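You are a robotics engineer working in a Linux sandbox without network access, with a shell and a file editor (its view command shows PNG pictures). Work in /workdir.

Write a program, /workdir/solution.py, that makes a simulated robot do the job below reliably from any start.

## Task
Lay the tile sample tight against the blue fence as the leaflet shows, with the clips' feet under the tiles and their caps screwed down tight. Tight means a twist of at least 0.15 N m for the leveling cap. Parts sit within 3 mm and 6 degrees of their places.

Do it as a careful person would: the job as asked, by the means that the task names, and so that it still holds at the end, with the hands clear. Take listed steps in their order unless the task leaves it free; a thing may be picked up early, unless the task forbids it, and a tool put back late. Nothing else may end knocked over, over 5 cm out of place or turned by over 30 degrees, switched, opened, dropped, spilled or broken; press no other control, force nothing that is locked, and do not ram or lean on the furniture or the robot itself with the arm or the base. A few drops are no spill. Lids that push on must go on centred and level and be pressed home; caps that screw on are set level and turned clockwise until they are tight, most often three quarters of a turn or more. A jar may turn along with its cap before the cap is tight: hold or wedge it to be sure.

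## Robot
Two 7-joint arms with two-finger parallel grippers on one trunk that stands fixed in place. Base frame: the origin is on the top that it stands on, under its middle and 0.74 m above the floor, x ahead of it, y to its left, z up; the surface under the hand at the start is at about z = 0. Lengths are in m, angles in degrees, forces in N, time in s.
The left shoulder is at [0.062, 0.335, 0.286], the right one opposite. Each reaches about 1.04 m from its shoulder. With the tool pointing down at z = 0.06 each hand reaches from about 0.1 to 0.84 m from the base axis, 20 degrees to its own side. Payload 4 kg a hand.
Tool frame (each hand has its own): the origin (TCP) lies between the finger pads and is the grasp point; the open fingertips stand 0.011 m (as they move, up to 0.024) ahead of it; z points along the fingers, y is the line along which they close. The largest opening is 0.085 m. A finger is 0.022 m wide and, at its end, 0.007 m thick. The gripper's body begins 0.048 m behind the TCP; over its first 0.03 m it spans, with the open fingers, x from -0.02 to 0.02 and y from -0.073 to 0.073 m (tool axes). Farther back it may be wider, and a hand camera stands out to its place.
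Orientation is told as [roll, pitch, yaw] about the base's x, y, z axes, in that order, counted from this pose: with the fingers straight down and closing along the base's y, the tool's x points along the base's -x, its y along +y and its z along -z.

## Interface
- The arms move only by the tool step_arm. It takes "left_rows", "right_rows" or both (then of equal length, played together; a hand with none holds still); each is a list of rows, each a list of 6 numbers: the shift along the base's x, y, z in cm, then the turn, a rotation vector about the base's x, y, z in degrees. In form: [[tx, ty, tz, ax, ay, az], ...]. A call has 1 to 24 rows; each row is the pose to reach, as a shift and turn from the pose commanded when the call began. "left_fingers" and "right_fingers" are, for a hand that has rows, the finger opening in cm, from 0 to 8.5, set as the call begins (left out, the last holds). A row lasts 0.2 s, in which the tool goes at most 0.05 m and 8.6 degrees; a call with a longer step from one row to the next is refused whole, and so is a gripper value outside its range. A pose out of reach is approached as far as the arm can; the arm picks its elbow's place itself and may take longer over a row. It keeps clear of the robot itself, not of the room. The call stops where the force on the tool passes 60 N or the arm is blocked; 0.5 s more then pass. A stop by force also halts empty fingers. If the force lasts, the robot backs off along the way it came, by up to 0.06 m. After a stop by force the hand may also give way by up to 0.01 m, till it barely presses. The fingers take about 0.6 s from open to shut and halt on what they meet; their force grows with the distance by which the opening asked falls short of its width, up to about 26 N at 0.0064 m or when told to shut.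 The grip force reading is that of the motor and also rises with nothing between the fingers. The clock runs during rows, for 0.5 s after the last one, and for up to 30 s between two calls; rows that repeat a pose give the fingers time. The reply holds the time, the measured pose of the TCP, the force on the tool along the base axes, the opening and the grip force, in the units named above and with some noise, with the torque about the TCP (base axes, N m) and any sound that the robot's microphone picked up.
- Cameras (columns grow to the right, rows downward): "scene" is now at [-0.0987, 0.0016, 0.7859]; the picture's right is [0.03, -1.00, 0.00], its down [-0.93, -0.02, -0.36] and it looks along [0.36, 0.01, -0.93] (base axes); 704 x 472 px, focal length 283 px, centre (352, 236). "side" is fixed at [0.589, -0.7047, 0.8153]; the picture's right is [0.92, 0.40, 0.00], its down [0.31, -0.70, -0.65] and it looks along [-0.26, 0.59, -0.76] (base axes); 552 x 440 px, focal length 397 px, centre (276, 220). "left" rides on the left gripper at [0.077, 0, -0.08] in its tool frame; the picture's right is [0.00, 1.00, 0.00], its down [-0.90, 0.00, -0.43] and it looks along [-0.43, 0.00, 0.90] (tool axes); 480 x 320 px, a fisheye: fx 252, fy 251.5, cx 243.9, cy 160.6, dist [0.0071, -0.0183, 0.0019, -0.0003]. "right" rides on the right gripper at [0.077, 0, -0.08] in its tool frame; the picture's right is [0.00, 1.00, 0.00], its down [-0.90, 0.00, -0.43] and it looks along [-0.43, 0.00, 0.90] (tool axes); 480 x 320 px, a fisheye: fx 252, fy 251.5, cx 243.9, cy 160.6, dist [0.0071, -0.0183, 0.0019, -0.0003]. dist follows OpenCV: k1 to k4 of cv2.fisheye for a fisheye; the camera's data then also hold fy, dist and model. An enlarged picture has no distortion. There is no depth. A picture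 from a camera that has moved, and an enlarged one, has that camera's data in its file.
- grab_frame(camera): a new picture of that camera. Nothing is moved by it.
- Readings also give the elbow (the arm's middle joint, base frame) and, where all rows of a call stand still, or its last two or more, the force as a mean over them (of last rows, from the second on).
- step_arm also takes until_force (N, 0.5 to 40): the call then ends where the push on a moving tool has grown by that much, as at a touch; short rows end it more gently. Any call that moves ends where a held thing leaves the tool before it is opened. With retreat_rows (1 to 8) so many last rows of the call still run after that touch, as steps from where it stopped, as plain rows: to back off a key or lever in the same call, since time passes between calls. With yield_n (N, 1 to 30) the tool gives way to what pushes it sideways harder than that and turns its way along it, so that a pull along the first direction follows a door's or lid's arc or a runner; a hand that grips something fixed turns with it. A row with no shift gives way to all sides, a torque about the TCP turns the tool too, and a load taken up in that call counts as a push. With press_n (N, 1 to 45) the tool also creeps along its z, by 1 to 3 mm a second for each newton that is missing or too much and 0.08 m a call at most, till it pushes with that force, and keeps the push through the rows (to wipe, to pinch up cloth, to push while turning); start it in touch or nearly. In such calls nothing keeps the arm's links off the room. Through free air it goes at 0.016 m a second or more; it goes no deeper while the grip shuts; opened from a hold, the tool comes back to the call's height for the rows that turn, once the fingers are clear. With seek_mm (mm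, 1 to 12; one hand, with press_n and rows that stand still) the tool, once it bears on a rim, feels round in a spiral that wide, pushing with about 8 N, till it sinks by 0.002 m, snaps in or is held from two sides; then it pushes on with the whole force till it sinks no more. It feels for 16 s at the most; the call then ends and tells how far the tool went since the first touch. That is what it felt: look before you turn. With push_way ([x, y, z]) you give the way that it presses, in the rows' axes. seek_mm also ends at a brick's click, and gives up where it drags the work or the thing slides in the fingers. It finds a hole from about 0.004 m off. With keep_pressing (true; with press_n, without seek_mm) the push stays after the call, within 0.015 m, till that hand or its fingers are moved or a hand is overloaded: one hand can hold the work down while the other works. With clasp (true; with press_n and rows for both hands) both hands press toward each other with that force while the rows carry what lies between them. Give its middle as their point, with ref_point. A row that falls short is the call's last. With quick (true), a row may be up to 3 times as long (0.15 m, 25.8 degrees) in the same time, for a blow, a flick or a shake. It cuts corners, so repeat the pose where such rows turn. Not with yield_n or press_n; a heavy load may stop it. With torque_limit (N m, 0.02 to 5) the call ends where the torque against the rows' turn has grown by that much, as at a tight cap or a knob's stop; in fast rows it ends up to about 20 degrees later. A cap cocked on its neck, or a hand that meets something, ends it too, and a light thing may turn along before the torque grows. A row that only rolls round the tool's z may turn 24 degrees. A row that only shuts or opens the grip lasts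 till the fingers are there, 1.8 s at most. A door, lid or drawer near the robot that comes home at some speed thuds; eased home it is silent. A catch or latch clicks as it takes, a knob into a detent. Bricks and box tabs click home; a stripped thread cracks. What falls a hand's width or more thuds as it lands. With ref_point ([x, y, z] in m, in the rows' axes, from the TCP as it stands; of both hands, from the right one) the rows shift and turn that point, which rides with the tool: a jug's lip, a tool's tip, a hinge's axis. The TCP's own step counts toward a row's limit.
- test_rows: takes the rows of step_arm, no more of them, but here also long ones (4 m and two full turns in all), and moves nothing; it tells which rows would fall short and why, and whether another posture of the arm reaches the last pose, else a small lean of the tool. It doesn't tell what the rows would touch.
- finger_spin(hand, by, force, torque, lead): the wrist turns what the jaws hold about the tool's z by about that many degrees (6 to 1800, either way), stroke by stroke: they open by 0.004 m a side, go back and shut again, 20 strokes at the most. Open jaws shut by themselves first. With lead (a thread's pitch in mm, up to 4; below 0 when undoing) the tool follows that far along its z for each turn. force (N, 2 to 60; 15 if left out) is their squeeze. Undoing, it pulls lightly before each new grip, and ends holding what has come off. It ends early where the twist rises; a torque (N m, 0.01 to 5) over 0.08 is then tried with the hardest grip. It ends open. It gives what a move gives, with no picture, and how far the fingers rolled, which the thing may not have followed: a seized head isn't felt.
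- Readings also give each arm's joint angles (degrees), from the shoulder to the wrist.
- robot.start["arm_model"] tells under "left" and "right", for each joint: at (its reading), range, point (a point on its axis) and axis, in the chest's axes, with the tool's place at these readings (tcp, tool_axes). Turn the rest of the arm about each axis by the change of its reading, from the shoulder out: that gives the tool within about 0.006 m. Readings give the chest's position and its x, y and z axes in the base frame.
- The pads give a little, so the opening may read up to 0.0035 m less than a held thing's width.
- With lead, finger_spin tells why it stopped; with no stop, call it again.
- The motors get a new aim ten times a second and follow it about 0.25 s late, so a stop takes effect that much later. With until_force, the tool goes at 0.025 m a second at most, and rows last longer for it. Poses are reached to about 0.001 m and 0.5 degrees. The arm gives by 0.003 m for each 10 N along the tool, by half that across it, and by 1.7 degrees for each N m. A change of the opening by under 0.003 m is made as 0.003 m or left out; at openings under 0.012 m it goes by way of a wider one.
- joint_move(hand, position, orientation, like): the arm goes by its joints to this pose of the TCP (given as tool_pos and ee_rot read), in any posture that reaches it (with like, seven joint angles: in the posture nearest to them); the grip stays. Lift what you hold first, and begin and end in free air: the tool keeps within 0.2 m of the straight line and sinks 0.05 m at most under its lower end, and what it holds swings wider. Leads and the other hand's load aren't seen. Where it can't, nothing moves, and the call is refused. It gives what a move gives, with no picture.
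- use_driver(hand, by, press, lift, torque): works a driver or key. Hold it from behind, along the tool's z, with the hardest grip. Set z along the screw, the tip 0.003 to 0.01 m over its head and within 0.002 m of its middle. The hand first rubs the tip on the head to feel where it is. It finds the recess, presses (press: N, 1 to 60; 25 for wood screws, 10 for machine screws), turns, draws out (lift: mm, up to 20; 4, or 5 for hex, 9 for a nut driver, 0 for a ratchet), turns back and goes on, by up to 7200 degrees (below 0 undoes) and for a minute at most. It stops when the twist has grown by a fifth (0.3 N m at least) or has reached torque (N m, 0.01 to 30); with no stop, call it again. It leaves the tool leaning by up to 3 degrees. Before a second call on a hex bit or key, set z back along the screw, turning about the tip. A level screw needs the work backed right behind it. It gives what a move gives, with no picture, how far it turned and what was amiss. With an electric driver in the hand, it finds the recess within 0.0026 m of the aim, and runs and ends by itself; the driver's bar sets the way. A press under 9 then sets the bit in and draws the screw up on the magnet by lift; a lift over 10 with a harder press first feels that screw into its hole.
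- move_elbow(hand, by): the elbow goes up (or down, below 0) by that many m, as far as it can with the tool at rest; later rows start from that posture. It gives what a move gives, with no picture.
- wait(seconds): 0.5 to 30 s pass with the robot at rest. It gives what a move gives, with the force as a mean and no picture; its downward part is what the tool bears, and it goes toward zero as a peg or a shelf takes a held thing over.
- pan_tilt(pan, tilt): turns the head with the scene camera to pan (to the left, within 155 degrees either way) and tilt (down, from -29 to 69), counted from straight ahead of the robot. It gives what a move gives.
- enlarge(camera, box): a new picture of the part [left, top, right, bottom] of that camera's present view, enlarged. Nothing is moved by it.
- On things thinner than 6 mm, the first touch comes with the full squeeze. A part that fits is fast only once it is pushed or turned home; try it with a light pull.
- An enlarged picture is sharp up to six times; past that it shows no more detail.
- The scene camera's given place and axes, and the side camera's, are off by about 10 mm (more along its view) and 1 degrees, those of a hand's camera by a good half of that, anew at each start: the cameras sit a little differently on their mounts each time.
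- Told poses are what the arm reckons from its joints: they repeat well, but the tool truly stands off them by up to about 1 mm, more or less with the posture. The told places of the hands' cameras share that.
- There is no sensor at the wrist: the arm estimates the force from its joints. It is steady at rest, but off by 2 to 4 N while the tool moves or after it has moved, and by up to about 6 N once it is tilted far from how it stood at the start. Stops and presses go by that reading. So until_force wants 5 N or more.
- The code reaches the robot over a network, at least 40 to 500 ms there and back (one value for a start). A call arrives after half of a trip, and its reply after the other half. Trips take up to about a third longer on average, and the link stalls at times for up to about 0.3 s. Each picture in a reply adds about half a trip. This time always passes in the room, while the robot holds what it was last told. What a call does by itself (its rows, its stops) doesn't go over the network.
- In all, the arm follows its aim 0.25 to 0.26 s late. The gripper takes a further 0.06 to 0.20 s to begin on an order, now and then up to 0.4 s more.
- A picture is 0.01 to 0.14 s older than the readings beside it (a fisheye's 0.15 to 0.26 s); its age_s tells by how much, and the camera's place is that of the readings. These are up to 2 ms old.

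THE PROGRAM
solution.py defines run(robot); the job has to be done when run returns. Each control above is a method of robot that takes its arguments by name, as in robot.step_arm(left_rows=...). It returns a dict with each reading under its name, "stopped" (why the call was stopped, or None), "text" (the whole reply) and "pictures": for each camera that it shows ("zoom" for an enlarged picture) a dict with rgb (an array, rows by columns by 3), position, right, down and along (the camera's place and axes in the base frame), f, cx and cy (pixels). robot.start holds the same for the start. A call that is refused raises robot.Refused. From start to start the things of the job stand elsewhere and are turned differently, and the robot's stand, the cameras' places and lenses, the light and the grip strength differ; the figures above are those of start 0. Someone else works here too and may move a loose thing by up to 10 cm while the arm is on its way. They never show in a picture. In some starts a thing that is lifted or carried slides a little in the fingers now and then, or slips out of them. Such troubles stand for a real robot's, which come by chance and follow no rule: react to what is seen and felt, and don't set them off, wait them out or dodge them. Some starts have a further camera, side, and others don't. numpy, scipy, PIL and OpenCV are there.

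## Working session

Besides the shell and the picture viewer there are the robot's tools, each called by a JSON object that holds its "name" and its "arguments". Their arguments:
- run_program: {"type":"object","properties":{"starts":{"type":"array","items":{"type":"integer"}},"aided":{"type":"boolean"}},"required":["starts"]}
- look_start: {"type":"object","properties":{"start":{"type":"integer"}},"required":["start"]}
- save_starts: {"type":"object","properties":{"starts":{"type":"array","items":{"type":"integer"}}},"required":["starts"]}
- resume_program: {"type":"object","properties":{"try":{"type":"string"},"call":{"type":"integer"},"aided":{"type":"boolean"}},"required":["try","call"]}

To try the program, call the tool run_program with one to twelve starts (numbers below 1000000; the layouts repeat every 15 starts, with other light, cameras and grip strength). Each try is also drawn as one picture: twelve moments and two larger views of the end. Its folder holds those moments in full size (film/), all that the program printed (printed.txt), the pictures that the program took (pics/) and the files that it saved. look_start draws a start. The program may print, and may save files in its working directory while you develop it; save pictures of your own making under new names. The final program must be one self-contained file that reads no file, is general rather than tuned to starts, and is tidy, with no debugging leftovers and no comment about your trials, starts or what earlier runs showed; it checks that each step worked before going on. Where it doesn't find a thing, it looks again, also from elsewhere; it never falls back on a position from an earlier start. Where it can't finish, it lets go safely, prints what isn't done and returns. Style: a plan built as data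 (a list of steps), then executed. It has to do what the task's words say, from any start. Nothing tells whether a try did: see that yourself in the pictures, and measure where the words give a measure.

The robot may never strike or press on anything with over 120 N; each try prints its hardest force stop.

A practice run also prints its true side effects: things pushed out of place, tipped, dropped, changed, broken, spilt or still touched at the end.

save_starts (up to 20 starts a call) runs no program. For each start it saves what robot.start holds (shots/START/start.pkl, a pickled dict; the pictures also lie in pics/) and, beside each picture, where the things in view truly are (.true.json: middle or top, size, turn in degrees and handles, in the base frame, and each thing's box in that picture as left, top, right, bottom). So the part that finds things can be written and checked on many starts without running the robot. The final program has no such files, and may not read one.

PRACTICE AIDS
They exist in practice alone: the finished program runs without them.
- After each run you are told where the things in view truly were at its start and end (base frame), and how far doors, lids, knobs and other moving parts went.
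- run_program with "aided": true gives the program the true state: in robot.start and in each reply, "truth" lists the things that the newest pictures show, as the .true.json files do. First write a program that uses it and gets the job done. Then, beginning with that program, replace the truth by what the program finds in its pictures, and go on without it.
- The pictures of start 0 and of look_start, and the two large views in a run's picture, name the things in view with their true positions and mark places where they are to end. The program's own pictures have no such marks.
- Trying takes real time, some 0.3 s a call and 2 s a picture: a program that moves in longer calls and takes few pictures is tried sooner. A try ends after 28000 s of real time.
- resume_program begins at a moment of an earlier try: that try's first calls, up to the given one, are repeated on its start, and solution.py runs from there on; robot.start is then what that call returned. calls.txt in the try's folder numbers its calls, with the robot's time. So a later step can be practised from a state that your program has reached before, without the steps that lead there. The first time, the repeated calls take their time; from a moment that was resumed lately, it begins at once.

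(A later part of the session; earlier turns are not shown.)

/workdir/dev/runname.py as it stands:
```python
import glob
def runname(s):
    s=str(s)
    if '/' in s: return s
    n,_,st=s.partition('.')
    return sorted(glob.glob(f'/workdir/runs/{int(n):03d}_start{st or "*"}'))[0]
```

View /workdir/v/a.png

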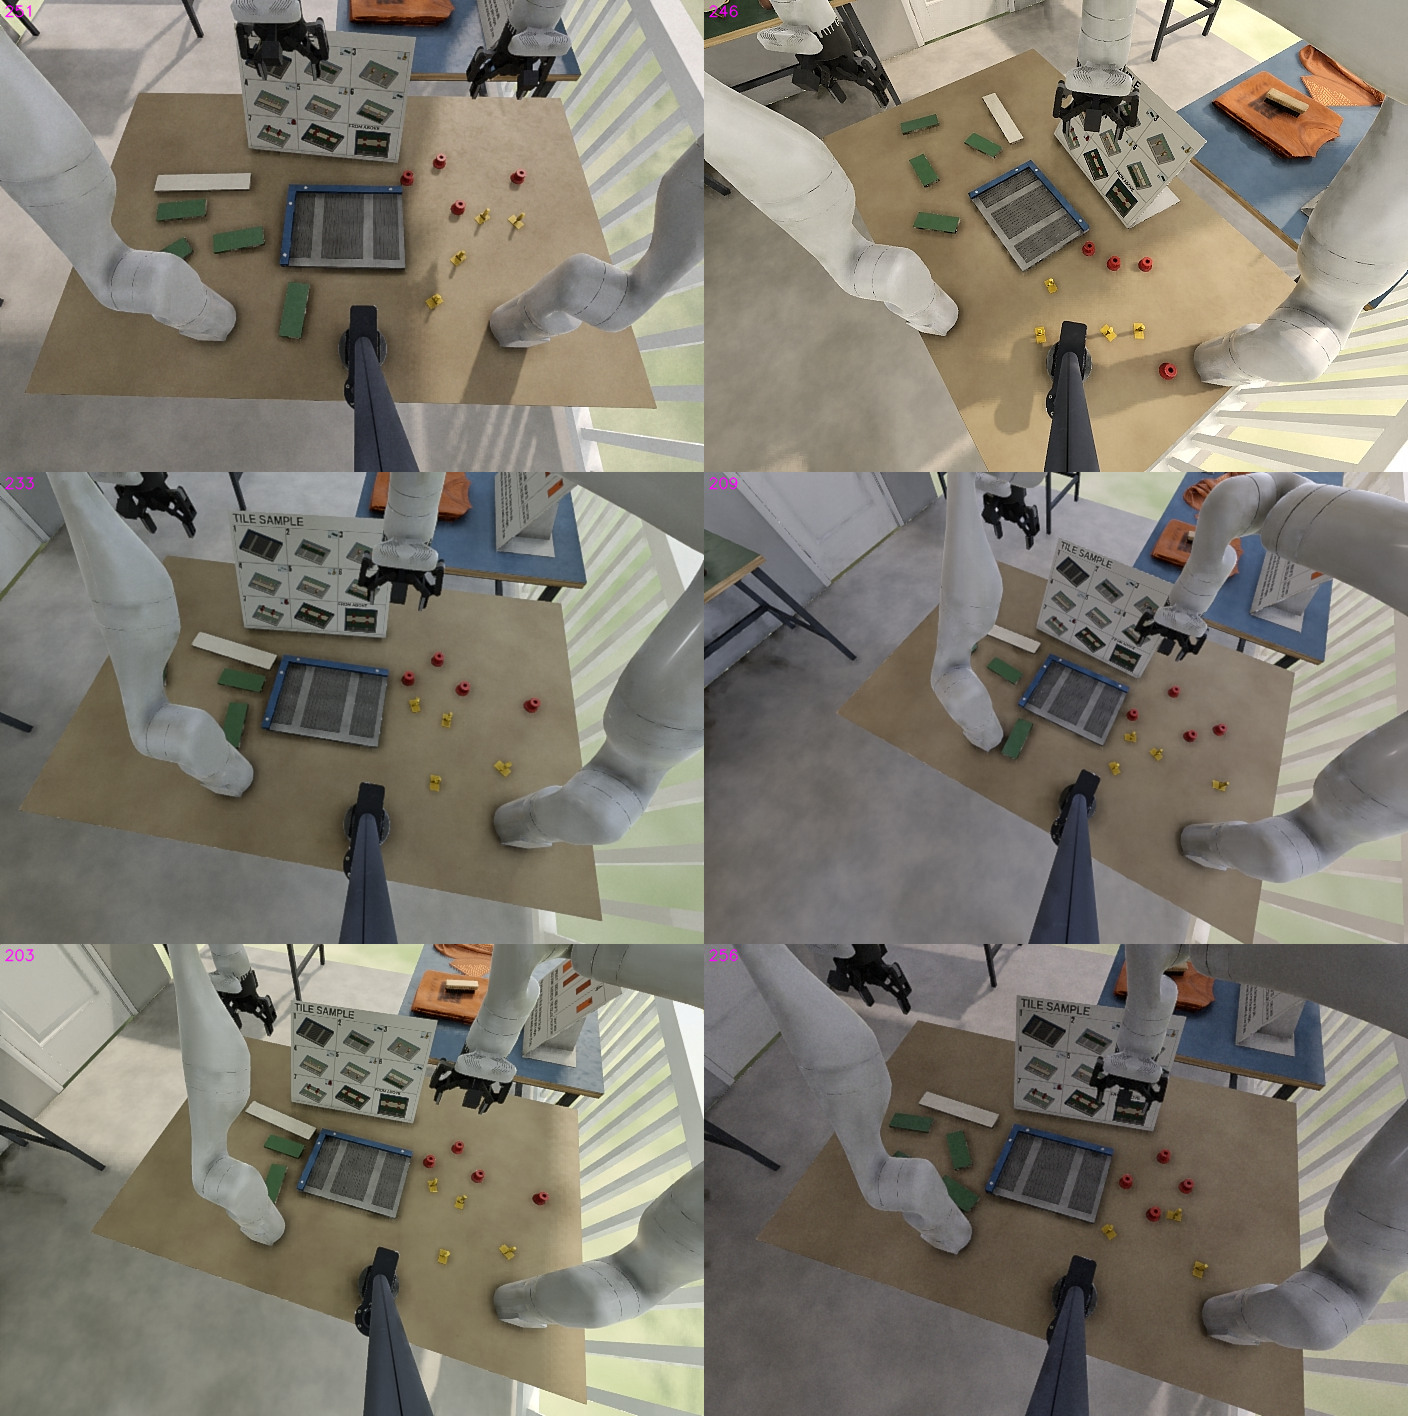

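```bash
cd /workdir && cat dev/tr.py | head -30; python3 dev/tr.py 42.46 420 432 | cut -c1-260; echo; python3 dev/tr.py 42.46 615 625 | cut -c1-260
```

```text
import sys,re,glob
from runname import runname; run=runname(sys.argv[1])
a,b=int(sys.argv[2]),int(sys.argv[3]); pat=sys.argv[4] if len(sys.argv)>4 else ''
cur=0
for l in open(run+'/trace.txt'):
    m=re.match(r'(\d+) ',l)
    if m: cur=int(m[1])
    if a<=cur<=b and re.search(pat,l) and 'laid [' not in l and 'enlarge' not in l and 'grab_frame' not in l:
        l=re.sub(r'(\w+>)+(\w+>\w+) ',r'\2 ',l); l=l.replace("'",'').replace(', ',',').replace('right_','').replace('left_','')
        l=l if ' fit ' in l else re.sub(r'\[(-?0\.\d+),(-?0\.\d+),(-?0\.\d+)\] \[',lambda m:'[%.1f,%.1f,%.1f] ['%tuple(1000*float(x) for x in m.groups()),l,count=1)
        if '-q' not in sys.argv: l=re.sub(r' q \[.*?\]','',l)
        print(re.sub(r'stopped in row (\d+) \(\w+ hand\): (.{30}).*',r'STOP\1 \2',l.rstrip())[:190])
    fit cap agree 0.98 sight 1.00 moved [-0.6,-2.3,-1.5] [0.0,0.0,-0.0] err [0.0,-1.8,-1.2] yaw 69.9 tilt 0.0/0
421 632s L glide>follow 2  [337.1,85.5,88.0] [0.1,0.1,-105.3] F [1.4,-2.0,-0.3] Tz -0.03 g 0.0376
422 633s L lower>bear 6 {until_force: 6.0} [337.4,84.9,66.2] [0.1,0.1,-105.3] F [1.2,-0.3,-0.7] Tz 0.12 g 0.0376
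423 635s L put_on_cap>fingers 1 {fingers: 0} [336.9,84.9,66.6] [0.0,0.1,-105.3] F [0.0,-0.6,0.5] Tz 0.11 g 0.0258
424 638s L put_on_cap>screw 11 {torque_limit: 0.35} [337.6,86.8,64.6] [0.2,-0.1,24.8] F [-1.4,4.0,2.4] Tz 0.07 g 0.0258
425 640s L put_on_cap>fingers 1 {fingers: 3.73} [337.7,86.9,64.7] [0.3,-0.1,24.8] F [-0.2,0.1,0.4] Tz 0.04 g 0.038
426 644s L wind_back>follow 13  [336.5,83.6,63.7] [-0.2,-0.1,-105.1] F [1.1,0.1,-1.4] Tz 0.06 g 0.038
427 645s L put_on_cap>fingers 1 {fingers: 0} [336.4,83.7,63.9] [-0.2,-0.1,-105.1] F [0.5,0.0,-0.9] Tz 0.02 g 0.027
428 648s L put_on_cap>screw 11 {torque_limit: 0.35} [337.8,86.6,62.6] [0.0,-0.3,24.6] F [-0.4,5.5,1.0] Tz 0.02 g 0.027
429 650s L put_on_cap>fingers 1 {fingers: 3.73} [338.1,86.8,62.6] [0.1,-0.1,24.4] F [-0.9,-0.3,-1.6] Tz -0.01 g 0.0376
430 654s L wind_back>follow 13  [335.7,81.6,61.7] [-0.5,0.1,-104.4] F [0.6,-0.9,-1.1] Tz 0.01 g 0.0376
PRINT 430 Setback in "put on cap 2 and run it down": the left arm fell short of its pose.
===== recover call 430 t 654 real 604
431 655s L let_go>fingers 1 {fingers: 4.76} [335.6,81.7,61.6] [-0.6,0.1,-104.5] F [0.8,-0.8,-1.1] Tz 0.01 g 0.0475
432 656s L glide>follow 3  [335.5,82.0,93.6] [-0.5,0.1,-104.5] F [0.3,-0.9,-0.7] Tz 0.01 g 0.0475
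===== step 11 put on cap 2 and run it down call 432 t 656 real 605

615 975s L tighten>screw 2  [334.6,212.2,59.5] [-0.6,-1.0,-167.6] F [-7.6,0.6,5.0] Tz 0.19 g 0.027
616 977s L tighten>fingers 1 {fingers: 3.73} [334.5,212.3,59.5] [-0.6,-1.0,-167.6] F [1.5,-1.4,-1.0] Tz 0.01 g 0.0376
617 978s L tighten>fingers 1 {fingers: 0} [334.5,212.2,59.5] [-0.6,-1.0,-167.6] F [1.7,-1.3,-0.9] Tz 0.18 g 0.027
618 979s L tighten>screw 2  [334.6,212.4,59.5] [-0.6,-1.0,-170.4] F [-7.7,2.6,4.5] Tz 0.43 g 0.027
619 980s L tighten>fingers 1 {fingers: 3.73} [334.6,212.4,59.4] [-0.5,-1.0,-170.5] F [1.1,-0.7,-0.5] Tz 0.09 g 0.0376
620 981s L tighten>fingers 1 {fingers: 0} [334.6,212.4,59.5] [-0.5,-1.0,-170.4] F [1.4,0.0,-0.5] Tz 0.3 g 0.027
621 982s L tighten>screw 2  [334.6,212.4,59.4] [-0.5,-1.0,-172.3] F [-8.0,1.7,3.1] Tz 0.39 g 0.027
622 984s L tighten>fingers 1 {fingers: 3.73} [334.6,212.4,59.4] [-0.5,-1.0,-172.4] F [0.7,-1.1,-0.3] Tz 0.12 g 0.0376
623 985s L glide>follow 3  [339.5,210.2,94.8] [-0.3,-0.1,-173.2] F [0.2,-1.1,-2.4] Tz -0.07 g 0.0376
PRINT 623 Setback in "screw cap 1 tight": the left arm fell short of its pose.
===== recover call 623 t 985 real 979
624 986s L let_go>fingers 1 {fingers: 4.76} [339.5,210.2,94.8] [-0.3,-0.1,-173.2] F [0.2,-1.1,-2.3] Tz -0.06 g 0.0475
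===== step 14 screw cap 1 tight call 624 t 986 real 979
```

```bash
cd /workdir && python3 dev/tr.py 42.43 240 345 'TAKE|PRINT|fit|laid|=====|stopped' | cut -c1-240 | head -70; cat dev/wrap.py | head -150
```

```text
    fit clip agree 0.71 sight 0.51 moved [2.1,0.9,0.1] [-0.1,-0.0,6.0] err [1.4,2.8,0.0] yaw 5.7 tilt 0.2/0
    fit clip agree 0.93 sight 0.44 moved [-0.6,1.2,0.4] [-6.5,-6.8,-0.0] err [-1.3,3.1,0.3] yaw -0.4 tilt 9.5/0
245 405s R lower>bear 5 {until_force: 6.0} [320.0,157.3,56.1] [0.0,9.4,-43.3] F [3.1,-1.1,1.3] Tz 0.32 g 0.0096 STOP5 the force on the tool changed 
247 407s R lower>bear 2 {until_force: 6.0} [320.1,157.6,56.1] [0.0,9.4,-43.3] F [4.0,-0.2,0.9] Tz 0.25 g 0.0096 STOP2 the force on the tool changed 
250 410s R lower>bear 2 {until_force: 6.0} [320.1,156.4,59.3] [0.0,9.4,-43.3] F [4.5,0.1,-0.3] Tz 0.24 g 0.0096 STOP2 the force on the tool changed 
253 414s R lower>bear 2 {until_force: 6.0} [321.2,158.4,55.9] [0.0,9.4,-43.3] F [3.3,-0.6,1.5] Tz 0.22 g 0.0096 STOP2 the force on the tool changed 
255 416s R lower>bear 2 {until_force: 6.0} [321.3,158.4,55.9] [0.0,9.4,-43.3] F [3.1,-0.8,0.6] Tz 0.24 g 0.0096 STOP2 the force on the tool changed 
    fit clip agree 0.93 sight 0.43 moved [0.4,-0.1,0.0] [-0.0,-0.0,-0.0] err [-0.9,2.6,0.9] yaw -0.3 tilt 0.0/8
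    fit clip agree 0.93 sight 0.43 moved [0.1,0.2,0.8] [-0.5,-0.5,-0.1] err [-1.2,2.8,1.7] yaw -0.5 tilt 0.7/8
263 426s R lower>bear 5 {until_force: 6.0} [320.5,157.8,56.0] [-0.1,9.3,-43.3] F [1.9,-0.5,-0.2] Tz 0.28 g 0.0096 STOP5 the force on the tool changed 
265 429s R lower>bear 2 {until_force: 6.0} [320.3,158.1,55.6] [-0.1,9.3,-43.3] F [1.8,0.1,-0.2] Tz 0.23 g 0.0096 STOP2 the force on the tool changed 
268 432s R lower>bear 3 {until_force: 6.0} [319.4,157.1,59.0] [-0.1,9.3,-43.3] F [3.7,-0.2,-1.3] Tz 0.1 g 0.0096 STOP3 the force on the tool changed 
271 436s R lower>bear 3 {until_force: 6.0} [320.9,157.8,55.6] [-0.1,9.3,-43.7] F [2.7,-1.7,-0.1] Tz 0.18 g 0.0096 STOP3 the force on the tool changed 
273 438s R lower>bear 2 {until_force: 6.0} [321.2,158.0,55.5] [-0.1,9.3,-43.7] F [3.2,-2.9,-0.7] Tz 0.31 g 0.0096 STOP2 the force on the tool changed 
276 442s R lower>bear 3 {until_force: 6.0} [319.0,156.0,58.7] [-0.1,9.3,-43.2] F [2.5,-1.1,-1.7] Tz 0.13 g 0.0096 STOP3 the force on the tool changed 
279 445s R lower>bear 2 {until_force: 6.0} [320.9,159.1,58.7] [0.3,9.3,-43.5] F [2.2,-0.3,-2.1] Tz 0.37 g 0.0096 STOP2 the force on the tool changed 
    fit clip agree 0.90 sight 0.43 moved [0.2,-0.1,0.0] [-0.0,-0.0,-0.1] err [-0.5,2.8,0.3] yaw -0.3 tilt 0.3/7
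    fit clip agree 0.85 sight 0.44 moved [-0.5,0.5,1.1] [-1.3,-1.4,-0.2] err [-1.1,3.4,1.4] yaw -0.4 tilt 2.0/7
286 454s R lower>bear 5 {until_force: 6.0} [320.4,157.8,55.4] [0.0,9.5,-43.2] F [3.0,-1.5,1.4] Tz 0.44 g 0.0096 STOP5 the force on the tool changed 
288 456s R lower>bear 2 {until_force: 6.0} [320.4,157.8,55.3] [0.0,9.5,-43.2] F [3.4,-2.4,1.4] Tz 0.25 g 0.0096 STOP2 the force on the tool changed 
291 459s R lower>bear 2 {until_force: 6.0} [319.8,157.7,55.1] [0.0,9.5,-41.3] F [2.1,-2.5,1.2] Tz 0.03 g 0.0096 STOP2 the force on the tool changed 
293 462s R lower>bear 2 {until_force: 6.0} [319.9,157.9,55.2] [0.0,9.5,-41.3] F [2.2,-1.0,0.8] Tz 0.19 g 0.0096 STOP2 the force on the tool changed 
296 465s R lower>bear 3 {until_force: 6.0} [319.8,157.6,58.0] [-0.4,9.1,-44.9] F [2.3,-1.0,0.1] Tz 0.19 g 0.0096 STOP3 the force on the tool changed 
298 468s R lower>bear 2 {until_force: 6.0} [320.2,156.9,58.1] [-0.3,9.1,-44.9] F [1.8,0.1,0.6] Tz 0.31 g 0.0096 STOP2 the force on the tool changed 
301 472s R lower>bear 3 {until_force: 6.0} [319.2,157.4,55.0] [0.1,9.5,-41.4] F [3.3,-0.4,1.4] Tz 0.39 g 0.0096 STOP3 the force on the tool changed 
306 477s R lower>bear 3 {until_force: 6.0} [318.5,157.0,57.9] [0.3,9.1,-45.0] F [2.5,0.1,-0.8] Tz 0.26 g 0.0096 STOP3 the force on the tool changed 
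308 479s R lower>bear 2 {until_force: 6.0} [318.8,157.3,58.0] [0.4,9.2,-45.0] F [1.9,0.3,-1.4] Tz 0.23 g 0.0096 STOP2 the force on the tool changed 
312 484s R lower>bear 3 {until_force: 6.0} [320.5,158.4,54.6] [-0.4,9.4,-41.2] F [2.4,-0.6,-0.7] Tz 0.09 g 0.0096 STOP3 the force on the tool changed 
314 486s R lower>bear 2 {until_force: 6.0} [320.4,158.8,54.8] [-0.4,9.4,-41.2] F [2.5,-0.6,-0.7] Tz 0.28 g 0.0096 STOP2 the force on the tool changed 
317 491s R lower>bear 3 {until_force: 6.0} [320.3,158.2,54.6] [0.2,9.3,-45.2] F [3.2,-0.1,-0.1] Tz 0.38 g 0.0096 STOP3 the force on the tool changed 
319 493s R lower>bear 1 {until_force: 6.0} [320.6,158.5,54.5] [0.2,9.3,-45.2] F [3.0,0.0,-1.0] Tz 0.18 g 0.0096 STOP1 the force on the tool changed 
322 496s R lower>bear 2 {until_force: 6.0} [318.7,156.0,57.7] [0.1,9.3,-43.5] F [2.4,-0.6,-1.4] Tz 0.18 g 0.0096 STOP2 the force on the tool changed 
324 498s R lower>bear 2 {until_force: 6.0} [318.4,156.4,57.5] [0.1,9.3,-43.5] F [2.1,-0.7,-1.4] Tz 0.13 g 0.0096 STOP2 the force on the tool changed 
327 502s R lower>bear 2 {until_force: 6.0} [321.4,158.7,57.4] [0.1,9.3,-43.0] F [4.3,-1.7,-0.5] Tz 0.11 g 0.0096 STOP2 the force on the tool changed 
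329 504s R lower>bear 2 {until_force: 6.0} [321.7,159.0,57.3] [0.1,9.3,-43.0] F [3.3,-1.7,0.3] Tz 0.24 g 0.0096 STOP2 the force on the tool changed 
PRINT 331 Setback in "slide clip 2 under the cream tile": the clips foot doesnt drop into its channel.
===== recover call 331 t 506 real 454
    fit clip agree 0.85 sight 0.43 moved [-0.0,-0.6,-0.0] [-0.1,-0.0,0.5] err [1.3,1.8,-0.2] yaw -0.4 tilt 0.3/3
    fit clip agree 0.88 sight 0.45 moved [-0.1,1.0,0.9] [-4.2,-0.1,0.5] err [1.2,3.4,0.7] yaw -0.4 tilt 4.3/3
336 514s R lower>bear 7 {until_force: 6.0} [319.3,-43.1,41.7] [-0.1,9.4,-88.9] F [3.0,0.4,-1.2] Tz 0.18 g 0.0096 STOP7 the force on the tool changed 
===== step 7 slide clip 2 under the cream tile call 338 t 517 real 463
TAKE 341 right (cl,[0.32,-0.04,0.023]) lean 0 slant 0 width 0.0097 opening 0.034 direct True
    fit clip agree 0.96 sight 1.00 moved [0.2,-0.6,0.0] [0.0,0.0,-0.0] err [0.7,0.7,0.0] yaw -0.1 tilt 0.0/0


# ======================= development wrapper =======================
import pickle, copyreg, traceback, time, io
RESUME = None
STOP_AT = None
INJECT = None
_KN = {'short green floor tile': 'green tile', 'long cream floor tile': 'cream tile', 'leveling clip': 'clip', 'leveling cap': 'cap'}
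def _kind(i): return (*KINDS, STEM, HALF_CLIP)[i]
copyreg.pickle(Kind, lambda k: (_kind, ([x is k for x in (*KINDS, STEM, HALF_CLIP)].index(True),)))
class _Log:
    views = []; fits = []; truth = None; f = None; calls = 0; t = 0
def _where():
    return '>'.join(f.name for f in traceback.extract_stack() if f.name not in ('run', 'call', '_where', '<module>', 'carry_out', 'play', '<lambda>', 'main', '_fit', '<genexpr>', '_init', 'work', '_recover', '_examine', '_take', '_screwlog', '_fing', '_insp') and 'solution' in f.filename)
def _tr(*a):
    _Log.f.write(' '.join(str(x) for x in a) + '\n'); _Log.f.flush()
class Spy:
    def __init__(s, robot): s.robot = robot; s.start = robot.start; s.Refused = robot.Refused
    def __getattr__(s, name):
        def call(**kw):
            try: r = getattr(s.robot, name)(**kw)
            except s.Refused as e:
                _tr('REFUSED', name, _where(), e); raise
            _Log.calls += 1; _Log.t = r.get('time_s', _Log.t)
            if r.get('truth'): _Log.truth = r['truth']
            h = 'left' if 'left_rows' in kw or kw.get('hand') == 'left' else 'right'
            o = {k: v for k, v in kw.items() if not k.endswith('_rows')}
            if name == 'test_rows':
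                if 'every row' not in r['text']: _tr(_Log.calls, name, h, _where(), r['text'][:300].replace('\n', ' '))
            elif h + '_tool_pos' in r and name != 'pan_tilt':
                _tr(_Log.calls, f'{_Log.t:.0f}s', h[0].upper(), _where().replace('>_follow', ''), len(kw.get(h + '_rows', [])), o or '', r[h + '_tool_pos'], r[h + '_ee_rot'], 'F', r[h + '_force'], 'Tz', r[h + '_torque'][2], 'g', r[h + '_finger_gap'], 'q', np.round(r[h + '_joint angles']).astype(int).tolist(), r['stopped'] or '', [l for l in r['text'].split('\n') if 'sound' in l.lower() or 'thud' in l or 'click' in l or 'crack' in l] or '')
            else: _tr(_Log.calls, name, _where(), o)
            return r
        return call
_init0 = View.__init__
def _init(self, picture, *a):
    _init0(self, picture, *a); self.call = _Log.calls
    if picture is not getattr(_Log, 'lens', None) and not any(picture is x for x in _Log.lenses):
        _pack(_Log.views[:-6]); _Log.views.append(dict(call=_Log.calls, where=_where(), view=self, truth=_Log.truth, png=cv2.imencode('.png', picture['rgb'])[1]))
View.__init__ = _init
_fit0 = fit
def fit(views, kind, pose, *a, **k):
    r = _fit0(views, kind, pose, *a, **k); w = _where()
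    if ('find_parts' not in w or r.good) and 'checked' not in w and 'find_lying' not in w:
        _Log.fits.append((views[0].call, (*KINDS, STEM, HALF_CLIP).index(kind), pose, r.pose, r.agreement, r.in_sight, a, k))
    if 'find_parts' not in w and 'locate' not in w and 'find_lying' not in w:
        m = apply(r.pose, kind.middle); e = ''
        T = [t for t in (_Log.truth or []) if _KN.get(t['name']) == kind.name]
        if T:
            t = min(T, key=lambda t: np.linalg.norm(t['centre'] - m)); e = f"err {np.round((m - t['centre']) * 1000, 1).tolist()} yaw {wrap(heading(r.pose) - t['yaw'] - 90, 180):.1f} tilt {lean(r.pose):.1f}/{t['tilt']}"
        _tr('    fit', kind.name, f'agree {r.agreement:.2f} sight {r.in_sight:.2f} moved', np.round((m - apply(pose, kind.middle)) * 1000, 1).tolist(), np.round(turn_vector(r.pose @ inv(pose)), 1).tolist(), e)
    return r
def _pack(views):
    for e in views:
        if not isinstance(e['view'], dict):
            v = e['view']; e['view'] = {k: x for k, x in v.__dict__.items() if k not in ('rgb', 'maps', 'clear')}; e['clear'] = cv2.imencode('.png', v.clear.astype(np.uint8))[1]
def _flush():
    _pack(_Log.views)
    pickle.dump((_Log.views, _Log.fits), open('log.pkl', 'wb'))
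class _P(pickle.Pickler):
    def persistent_id(s, o):
        if isinstance(o, Spy): return 'robot'
        if isinstance(o, Kind): return str((*KINDS, STEM, HALF_CLIP).index(o))
        if isinstance(o, Step): return 'step ' + str(PLAN.index(o))
        if isinstance(o, Place): return 'place ' + str(PLACES.index(o))
        if isinstance(o, type) and o.__name__ in globals() and globals()[o.__name__] is o and o.__module__ == Kind.__module__: return 'class ' + o.__name__
def _save(job, text, upset):
    with open(f'state_{_Log.calls}.pkl', 'wb') as f: _P(f).dump((_Log.calls, upset, job.__dict__))
    _tr(f'===== {text} call {_Log.calls} t {_Log.t:.0f} real {time.time() - _Log.t0:.0f}')
def _show(p): return (p.kind.name[:2], np.round(p.middle, 3).tolist(), *([] if p.stands else [round(np.degrees(np.arccos(np.clip(p.pose[2, 2], -1, 1))))]))
_carry0 = carry_out
def carry_out(job, step):
    n = PLAN.index(step)
    if _Log.upset: _Log.upset = False; raise Setback('resumed')
    _save(job, f'step {n} {step.text}', False)
    if n == STOP_AT: raise SystemExit
    try: return _carry0(job, step)
    finally:
        _tr('   laid', [(p.kind.name[:2], np.round(((v - p.pose)[:3, 3]) * 1000, 1).tolist(), round(float(wrap(heading(v), p.kind.period)), 1)) for p, v in job.laid.items()][-(13 if n > 9 else 2):], 'loose', [_show(p) for p in job.loose])
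        if n == 0: _tr('   boards', [(np.round(a.board[:2, 3], 4).tolist(), round(heading(a.board), 2), np.round(a.mount[:3, 3], 4).tolist(), np.round(turn_vector(a.mount), 2).tolist(), a.table_colour.tolist()) for a in job.arms if a.board is not None])
_screw0 = Job.screw
def _screwlog(job, arm, place, angle, step, **k):
    r = _screw0(job, arm, place, angle, step, **k); _Log.held = arm.twist if angle < 4 else None; return r
Job.screw = _screwlog
_fing0 = Arm.fingers
def _fing(arm, gap):
    _fing0(arm, gap)
    if getattr(_Log, 'held', None) is not None: _Log.twists = getattr(_Log, 'twists', []) + [round(_Log.held - arm.twist, 2)]; _Log.held = None
Arm.fingers = _fing
_insp0 = Job.inspect_cap
def _insp(job, arm, place):
    if getattr(_Log, 'twists', None): print('twists', _Log.twists); _Log.twists = []
    return _insp0(job, arm, place)
Job.inspect_cap = _insp
_rec0 = Job.recover
def _recover(job):
    _save(job, 'recover', True); _rec0(job)
Job.recover = _recover
_ex0 = Bench.examine
def _examine(job, kind, point):
    before, laid = list(job.loose), set(job.laid); _ex0(job, kind, point)
    T = [t for t in (_Log.truth or []) if _KN.get(t['name']) == kind.name]
    t = min(T, key=lambda t: np.linalg.norm(t['centre'] - point), default=None)
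    _tr('EXAMINED', _Log.calls, kind.name, np.round(point, 3).tolist(), [_show(p) for p in job.loose if p not in before], [('laid', PLACES.index(p)) for p in job.laid if p not in laid], 'truth', t and (t['centre'], t['tilt']))
Bench.examine = _examine
_take0 = Handler.take
def _take(job, g):
    _tr('TAKE', _Log.calls, g.arm.side, _show(g.part), f'lean {lean(g.pose):.0f} slant {slant(g.grip.pose):.0f} width {g.grip.width} opening {g.grip.opening:.3f} direct {g.direct}'); _take0(job, g)
Handler.take = _take
_follow0 = Arm.follow
def _follow(arm, path, gap=None):
    w = _where(); R = _Log.rng
    if INJECT and arm.load and w.endswith('travel>_follow') and 'put_aside' not in w and _Log.drops[arm.load.kind.name] < INJECT.get(arm.load.kind.name, 0) and R.random() < .6:
        _Log.drops[arm.load.kind.name] += 1
        k = len(path) - 1 - int(len(path) * R.random() ** 2 * .9); tile = arm.load.kind.is_tile
        _follow0(arm, path[:k + 1]); load, arm.load = arm.load, None
        arm.glide(shift(*R.normal(0, .01, 2), .005) @ arm.pose @ turn(*R.normal(0, 2 if tile else 12, 2), 0))
        _tr('INJECT', _Log.calls, load.kind.name, k, len(path)); arm.fingers(arm.gap + .012); arm.load = load; arm.fingers(0)
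    _follow0(arm, path, gap)
Arm.follow = _follow
_give0 = give_up
def give_up(job, reason):
    print(traceback.format_exc()); _give0(job, reason)
_print = print
def print(*a):
    _print(f'[{_Log.calls}]', *a); _tr('PRINT', _Log.calls, *a)
_run0 = run
def run(robot):
    _Log.f = open('trace.txt', 'w'); _Log.t0 = time.time(); spy = Spy(robot); _Log.lenses = list(robot.start.get('pictures', {}).values())
    _Log.upset = False; _Log.drops = collections.Counter(); _Log.rng = np.random.default_rng(int(abs(robot.start['left_tool_pos'][0]) * 1e4))
    if RESUME:
        class U(pickle.Unpickler):
            def persistent_load(s, i):
                k, _, v = i.partition(' ')
                return spy if i == 'robot' else globals()[v] if k == 'class' else PLAN[int(v)] if k == 'step' else PLACES[int(v)] if k == 'place' else (*KINDS, STEM, HALF_CLIP)[int(i)]
        _Log.calls, _Log.upset, d = U(open(f'/workdir/runs/{RESUME[0]}/state_{RESUME[1]}.pkl', 'rb')).load()
        _Log.lenses += [a.lens for a in d['arms']]
        Job.__init__ = lambda job, r: job.__dict__.update(d); [a.__dict__.setdefault("time", 0) for a in d["arms"]]
    try: _run0(spy)
    except SystemExit: pass
    except Exception: print(traceback.format_exc())
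    finally:
        _flush(); _print('calls', _Log.calls, 'sim', _Log.t, 'real', round(time.time() - _Log.t0), 'MB', __import__('resource').getrusage(0).ru_maxrss // 1024)
```

```bash
cd /workdir && python3 dev/tr.py 42.46 560 615 | cut -c1-200
```

```text
560 890s L tighten>screw 24 {torque_limit: 0.15} [337.1,211.2,60.4] [-0.2,-0.2,-93.9] F [0.7,-0.8,0.1] Tz -0.05 g 0.027 STOP5 the torque grew by the amount 
561 891s L tighten>screw 2  [337.0,211.2,60.4] [-0.2,-0.1,-97.1] F [1.1,-0.8,-0.3] Tz 0.15 g 0.027
562 892s L tighten>fingers 1 {fingers: 3.73} [337.1,211.2,60.3] [-0.2,-0.1,-97.1] F [2.1,-0.9,-0.4] Tz 0.16 g 0.0376
563 893s L tighten>fingers 1 {fingers: 0} [336.9,211.3,60.4] [-0.2,-0.1,-97.1] F [1.4,-0.7,0.0] Tz 0.25 g 0.027
564 898s L tighten>screw 24 {torque_limit: 0.15} [336.8,211.7,59.7] [-0.4,-0.3,-157.2] F [-0.7,-0.9,-0.3] Tz 0.13 g 0.027
565 900s L tighten>screw 2  [336.6,211.8,59.6] [-0.3,-0.1,-160.2] F [-1.9,-1.7,-0.1] Tz 0.12 g 0.027
566 900s L tighten>fingers 1 {fingers: 3.73} [337.8,212.0,59.4] [-0.3,-0.1,-160.2] F [1.3,-1.2,-1.0] Tz -0.04 g 0.0376
567 902s L tighten>fingers 1 {fingers: 0} [337.7,211.5,59.5] [-0.2,-0.1,-160.2] F [1.4,-1.3,-0.6] Tz 0.06 g 0.027
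568 903s L tighten>screw 2  [337.5,211.6,59.5] [-0.2,-0.1,-163.0] F [1.6,-0.5,-0.6] Tz 0.06 g 0.027
569 904s L tighten>fingers 1 {fingers: 3.73} [337.5,211.6,59.5] [-0.2,-0.1,-163.0] F [1.5,-0.6,-0.8] Tz 0.05 g 0.0376
570 905s L tighten>fingers 1 {fingers: 0} [337.5,211.6,59.5] [-0.2,-0.1,-163.0] F [1.5,-0.8,-0.7] Tz 0.04 g 0.027
571 906s L tighten>screw 2  [337.6,211.8,59.5] [-0.3,-0.4,-165.9] F [-1.7,-1.5,-0.3] Tz -0.14 g 0.027
572 907s L tighten>fingers 1 {fingers: 3.73} [338.1,211.8,59.5] [-0.2,0.1,-165.9] F [0.7,-0.7,-0.9] Tz -0.3 g 0.0376
573 908s L tighten>fingers 1 {fingers: 0} [337.9,211.8,59.5] [-0.2,0.1,-165.9] F [0.4,-0.9,-0.6] Tz -0.25 g 0.027
574 909s L tighten>screw 2  [337.8,211.9,59.5] [-0.2,0.1,-168.8] F [1.2,-1.5,-0.4] Tz 0.08 g 0.027
575 910s L tighten>fingers 1 {fingers: 3.73} [337.8,211.9,59.5] [-0.2,0.1,-168.8] F [1.5,-1.5,-0.6] Tz 0.06 g 0.0376
576 911s L tighten>fingers 1 {fingers: 0} [337.8,212.0,59.5] [-0.2,0.1,-168.8] F [1.5,-1.4,-0.5] Tz 0.06 g 0.027
577 912s L tighten>screw 2  [337.7,211.9,59.5] [-0.3,0.1,-172.0] F [1.4,-1.3,-0.4] Tz 0.13 g 0.027
578 913s L tighten>fingers 1 {fingers: 3.73} [337.7,211.9,59.5] [-0.3,0.1,-172.0] F [1.3,-1.5,-0.6] Tz 0.1 g 0.0376
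579 914s L tighten>fingers 1 {fingers: 0} [337.7,211.9,59.5] [-0.3,0.1,-172.0] F [1.3,-1.6,-0.4] Tz 0.1 g 0.027
580 917s L tighten>screw 24 {torque_limit: 0.15} [338.1,211.3,59.5] [-0.2,-0.4,157.7] F [0.3,-0.3,-1.2] Tz 0.07 g 0.027 STOP13 the torque grew by the amount 
581 918s L tighten>screw 2  [337.8,211.3,59.6] [-0.2,-0.4,154.6] F [0.2,-0.7,-1.3] Tz 0.04 g 0.027
582 919s L tighten>fingers 1 {fingers: 3.73} [337.8,211.3,59.5] [-0.2,-0.4,154.6] F [0.4,-0.6,-1.3] Tz 0.02 g 0.0376
583 921s L tighten>fingers 1 {fingers: 0} [337.8,211.3,59.5] [-0.2,-0.4,154.6] F [0.4,-0.6,-1.2] Tz 0.02 g 0.027
584 927s L tighten>screw 24 {torque_limit: 0.15} [337.1,211.3,59.5] [0.1,-0.8,108.8] F [0.2,-2.0,-1.0] Tz -0.01 g 0.027 STOP20 the torque grew by the amount 
585 928s L tighten>screw 2  [337.0,211.3,59.6] [0.1,-0.8,105.9] F [1.8,-0.9,-1.1] Tz 0.2 g 0.027
586 929s L tighten>fingers 1 {fingers: 3.73} [337.0,211.3,59.5] [0.1,-0.8,105.9] F [2.5,-0.9,-1.2] Tz 0.18 g 0.0376
587 930s L tighten>fingers 1 {fingers: 0} [337.0,211.3,59.5] [0.1,-0.8,105.9] F [2.6,-0.9,-1.1] Tz 0.18 g 0.027
588 936s L tighten>screw 24 {torque_limit: 0.15} [336.4,212.3,58.9] [0.3,-0.8,46.0] F [-3.9,-0.7,-0.3] Tz 0.13 g 0.027
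589 936s L tighten>screw 2  [336.4,212.4,59.0] [0.4,-0.7,42.8] F [-3.7,0.7,0.8] Tz 0.08 g 0.027
590 938s L tighten>fingers 1 {fingers: 3.73} [336.3,212.4,58.9] [0.5,-0.7,42.8] F [1.0,-0.3,-1.1] Tz 0.01 g 0.0376
591 942s L wind_back>follow 13  [339.0,209.9,59.3] [-0.3,-0.2,-85.1] F [1.2,0.0,-1.0] Tz 0.06 g 0.0376
592 943s L tighten>fingers 1 {fingers: 0} [337.7,209.7,59.7] [-0.7,-0.2,-85.2] F [-2.9,-1.0,0.6] Tz 0.17 g 0.027
593 949s L tighten>screw 24 {torque_limit: 0.15} [334.4,211.5,59.5] [-0.5,-0.4,-144.7] F [-7.1,0.6,4.9] Tz -0.02 g 0.027
594 950s L tighten>screw 2  [334.5,211.6,59.6] [-0.6,-0.8,-147.8] F [-8.9,-1.3,5.8] Tz 0.14 g 0.027
595 952s L tighten>fingers 1 {fingers: 3.73} [334.6,211.7,59.6] [-0.5,-0.8,-147.8] F [0.9,-1.6,0.2] Tz -0.06 g 0.0376
596 953s L tighten>fingers 1 {fingers: 0} [334.5,211.8,59.6] [-0.5,-0.8,-147.7] F [0.5,-1.2,0.6] Tz -0.04 g 0.027
597 954s L tighten>screw 2  [334.7,211.8,59.6] [-0.6,-0.8,-150.9] F [-7.8,0.3,5.3] Tz 0.07 g 0.027
598 955s L tighten>fingers 1 {fingers: 3.73} [334.6,211.8,59.6] [-0.6,-0.7,-150.9] F [0.3,-1.6,0.0] Tz -0.05 g 0.0376
599 956s L tighten>fingers 1 {fingers: 0} [334.5,211.9,59.6] [-0.6,-0.7,-150.9] F [0.3,-1.6,0.2] Tz -0.04 g 0.027
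600 957s L tighten>screw 2  [334.6,211.9,59.6] [-0.6,-0.8,-153.8] F [-7.2,2.3,6.2] Tz 0.31 g 0.027
601 959s L tighten>fingers 1 {fingers: 3.73} [334.6,211.9,59.6] [-0.6,-0.7,-153.8] F [0.8,-1.6,0.6] Tz 0.17 g 0.0376
602 960s L tighten>fingers 1 {fingers: 0} [334.5,211.9,59.6] [-0.6,-0.7,-153.8] F [0.6,-1.3,0.7] Tz 0.18 g 0.027
603 961s L tighten>screw 2  [334.6,212.0,59.6] [-0.6,-0.8,-156.6] F [-6.3,1.5,5.7] Tz 0.21 g 0.027
604 962s L tighten>fingers 1 {fingers: 3.73} [334.5,212.0,59.5] [-0.6,-0.7,-156.6] F [1.5,-2.0,0.1] Tz 0.05 g 0.0376
605 963s L tighten>fingers 1 {fingers: 0} [334.6,211.9,59.6] [-0.6,-0.7,-156.6] F [1.4,-1.9,0.3] Tz 0.05 g 0.027
606 964s L tighten>screw 2  [334.6,212.0,59.6] [-0.6,-0.8,-159.6] F [-6.6,1.7,6.4] Tz 0.31 g 0.027
607 966s L tighten>fingers 1 {fingers: 3.73} [334.6,212.0,59.5] [-0.6,-0.8,-159.6] F [1.4,-2.0,0.5] Tz 0.08 g 0.0376
608 967s L tighten>fingers 1 {fingers: 0} [334.5,212.0,59.6] [-0.6,-0.8,-159.6] F [1.3,-2.1,0.6] Tz 0.13 g 0.027
609 968s L tighten>screw 2  [334.6,212.1,59.6] [-0.6,-0.8,-162.4] F [-5.8,1.4,5.6] Tz 0.29 g 0.027
610 969s L tighten>fingers 1 {fingers: 3.73} [334.6,212.1,59.6] [-0.6,-0.8,-162.5] F [2.1,-1.9,0.2] Tz 0.03 g 0.0376
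611 970s L tighten>fingers 1 {fingers: 0} [334.5,212.1,59.6] [-0.6,-0.8,-162.4] F [2.0,-1.6,0.3] Tz 0.11 g 0.027
612 971s L tighten>screw 2  [334.6,212.2,59.6] [-0.6,-0.8,-164.6] F [-5.8,1.1,5.8] Tz 0.24 g 0.027
613 973s L tighten>fingers 1 {fingers: 3.73} [334.5,212.1,59.5] [-0.6,-0.9,-164.6] F [1.4,-2.4,0.0] Tz 0.08 g 0.0376
614 974s L tighten>fingers 1 {fingers: 0} [334.5,212.1,59.6] [-0.6,-0.9,-164.5] F [1.6,-2.4,0.1] Tz 0.08 g 0.027
615 975s L tighten>screw 2  [334.6,212.2,59.5] [-0.6,-1.0,-167.6] F [-7.6,0.6,5.0] Tz 0.19 g 0.027
```

```bash
cd /workdir && python3 dev/tr.py 42.43 225 245 | cut -c1-200; grep -n "enlarge" runs/042*43*/trace.txt | awk -F: '{print $2}' | awk '$1>225 && $1<290' | cut -c1-150
```

```text
225 369s L glide>follow 4  [423.0,233.8,98.0] [0.2,-12.1,-150.3] F [-0.6,1.0,2.0] Tz -0.06 g 0.0205
227 372s L travel>follow 12 {fingers: 2.07} [421.8,231.6,95.4] [0.0,0.1,135.1] F [-0.7,0.6,0.9] Tz -0.08 g 0.0205
    fit clip agree 1.00 sight 1.00 moved [-0.3,0.3,0.0] [0.0,0.0,-0.1] err [-0.5,0.2,0.0] yaw -0.2 tilt 0.0/0
===== step 7 slide clip 2 under the cream tile call 228 t 372 real 338
230 379s L park>follow 24  [404.9,599.0,330.3] [0.3,-0.1,-56.8] F [-1.0,0.7,1.0] Tz -0.13 g 0.0205
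231 380s L park>follow 2  [397.4,612.9,339.8] [0.3,-0.1,-50.0] F [-1.0,1.0,0.7] Tz -0.38 g 0.0205
233 386s R travel>follow 24 {fingers: 3.4} [58.1,155.4,114.0] [0.2,-0.1,-157.5] F [3.6,-0.8,0.5] Tz 0.32 g 0.0343
234 387s R travel>follow 2 {fingers: 3.4} [24.1,169.8,107.9] [0.0,-0.1,-152.9] F [3.3,-0.2,-1.6] Tz 0.17 g 0.034
TAKE 235 right (cl,[0.024,0.169,0.023]) lean 0 slant 0 width 0.0097 opening 0.034 direct True
236 389s R take>follow 4 {fingers: 3.4} [24.2,169.0,75.1] [0.0,-0.1,-153.4] F [1.9,0.3,0.0] Tz 0.31 g 0.034
    fit clip agree 1.00 sight 1.00 moved [-0.3,-0.3,0.0] [0.0,0.0,-1.4] err [0.4,0.8,0.0] yaw -0.0 tilt 0.0/0
238 392s R lower>bear 9 {until_force: 6.0} [24.0,169.3,41.4] [0.0,-0.1,-153.4] F [2.0,-1.5,0.9] Tz 0.26 g 0.034
239 394s R take>fingers 1 {fingers: 0} [22.8,169.3,41.5] [0.0,-0.1,-153.4] F [2.5,-1.0,0.8] Tz 0.22 g 0.0096
240 396s R glide>follow 5  [23.0,168.8,113.2] [0.0,-0.1,-153.4] F [1.4,-1.1,-2.5] Tz 0.03 g 0.0096
242 401s R travel>follow 17  [317.4,160.7,113.4] [0.1,-0.2,-43.7] F [3.4,-2.5,0.2] Tz 0.11 g 0.0096
    fit clip agree 0.71 sight 0.51 moved [2.1,0.9,0.1] [-0.1,-0.0,6.0] err [1.4,2.8,0.0] yaw 5.7 tilt 0.2/0
    fit clip agree 0.93 sight 0.44 moved [-0.6,1.2,0.4] [-6.5,-6.8,-0.0] err [-1.3,3.1,0.3] yaw -0.4 tilt 9.5/0
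244 403s R glide>follow 5  [320.2,157.2,68.6] [0.0,9.4,-43.3] F [2.8,-2.4,-0.6] Tz 0.27 g 0.0096
245 405s R lower>bear 5 {until_force: 6.0} [320.0,157.3,56.1] [0.0,9.4,-43.3] F [3.1,-1.1,1.3] Tz 0.32 g 0.0096 STOP5 the force on the tool changed 
228 enlarge set_clip>inspect_clip>close_view>picture {'camera'
237 enlarge set_clip>stand_clip>fetch>take>close_view>picture {'camera'
243 enlarge set_clip>stand_clip>carry>close_view>picture {'camera'
261 enlarge set_clip>stand_clip>carry>close_view>picture {'camera'
284 enlarge set_clip>stand_clip>carry>close_view>picture {'camera'
```

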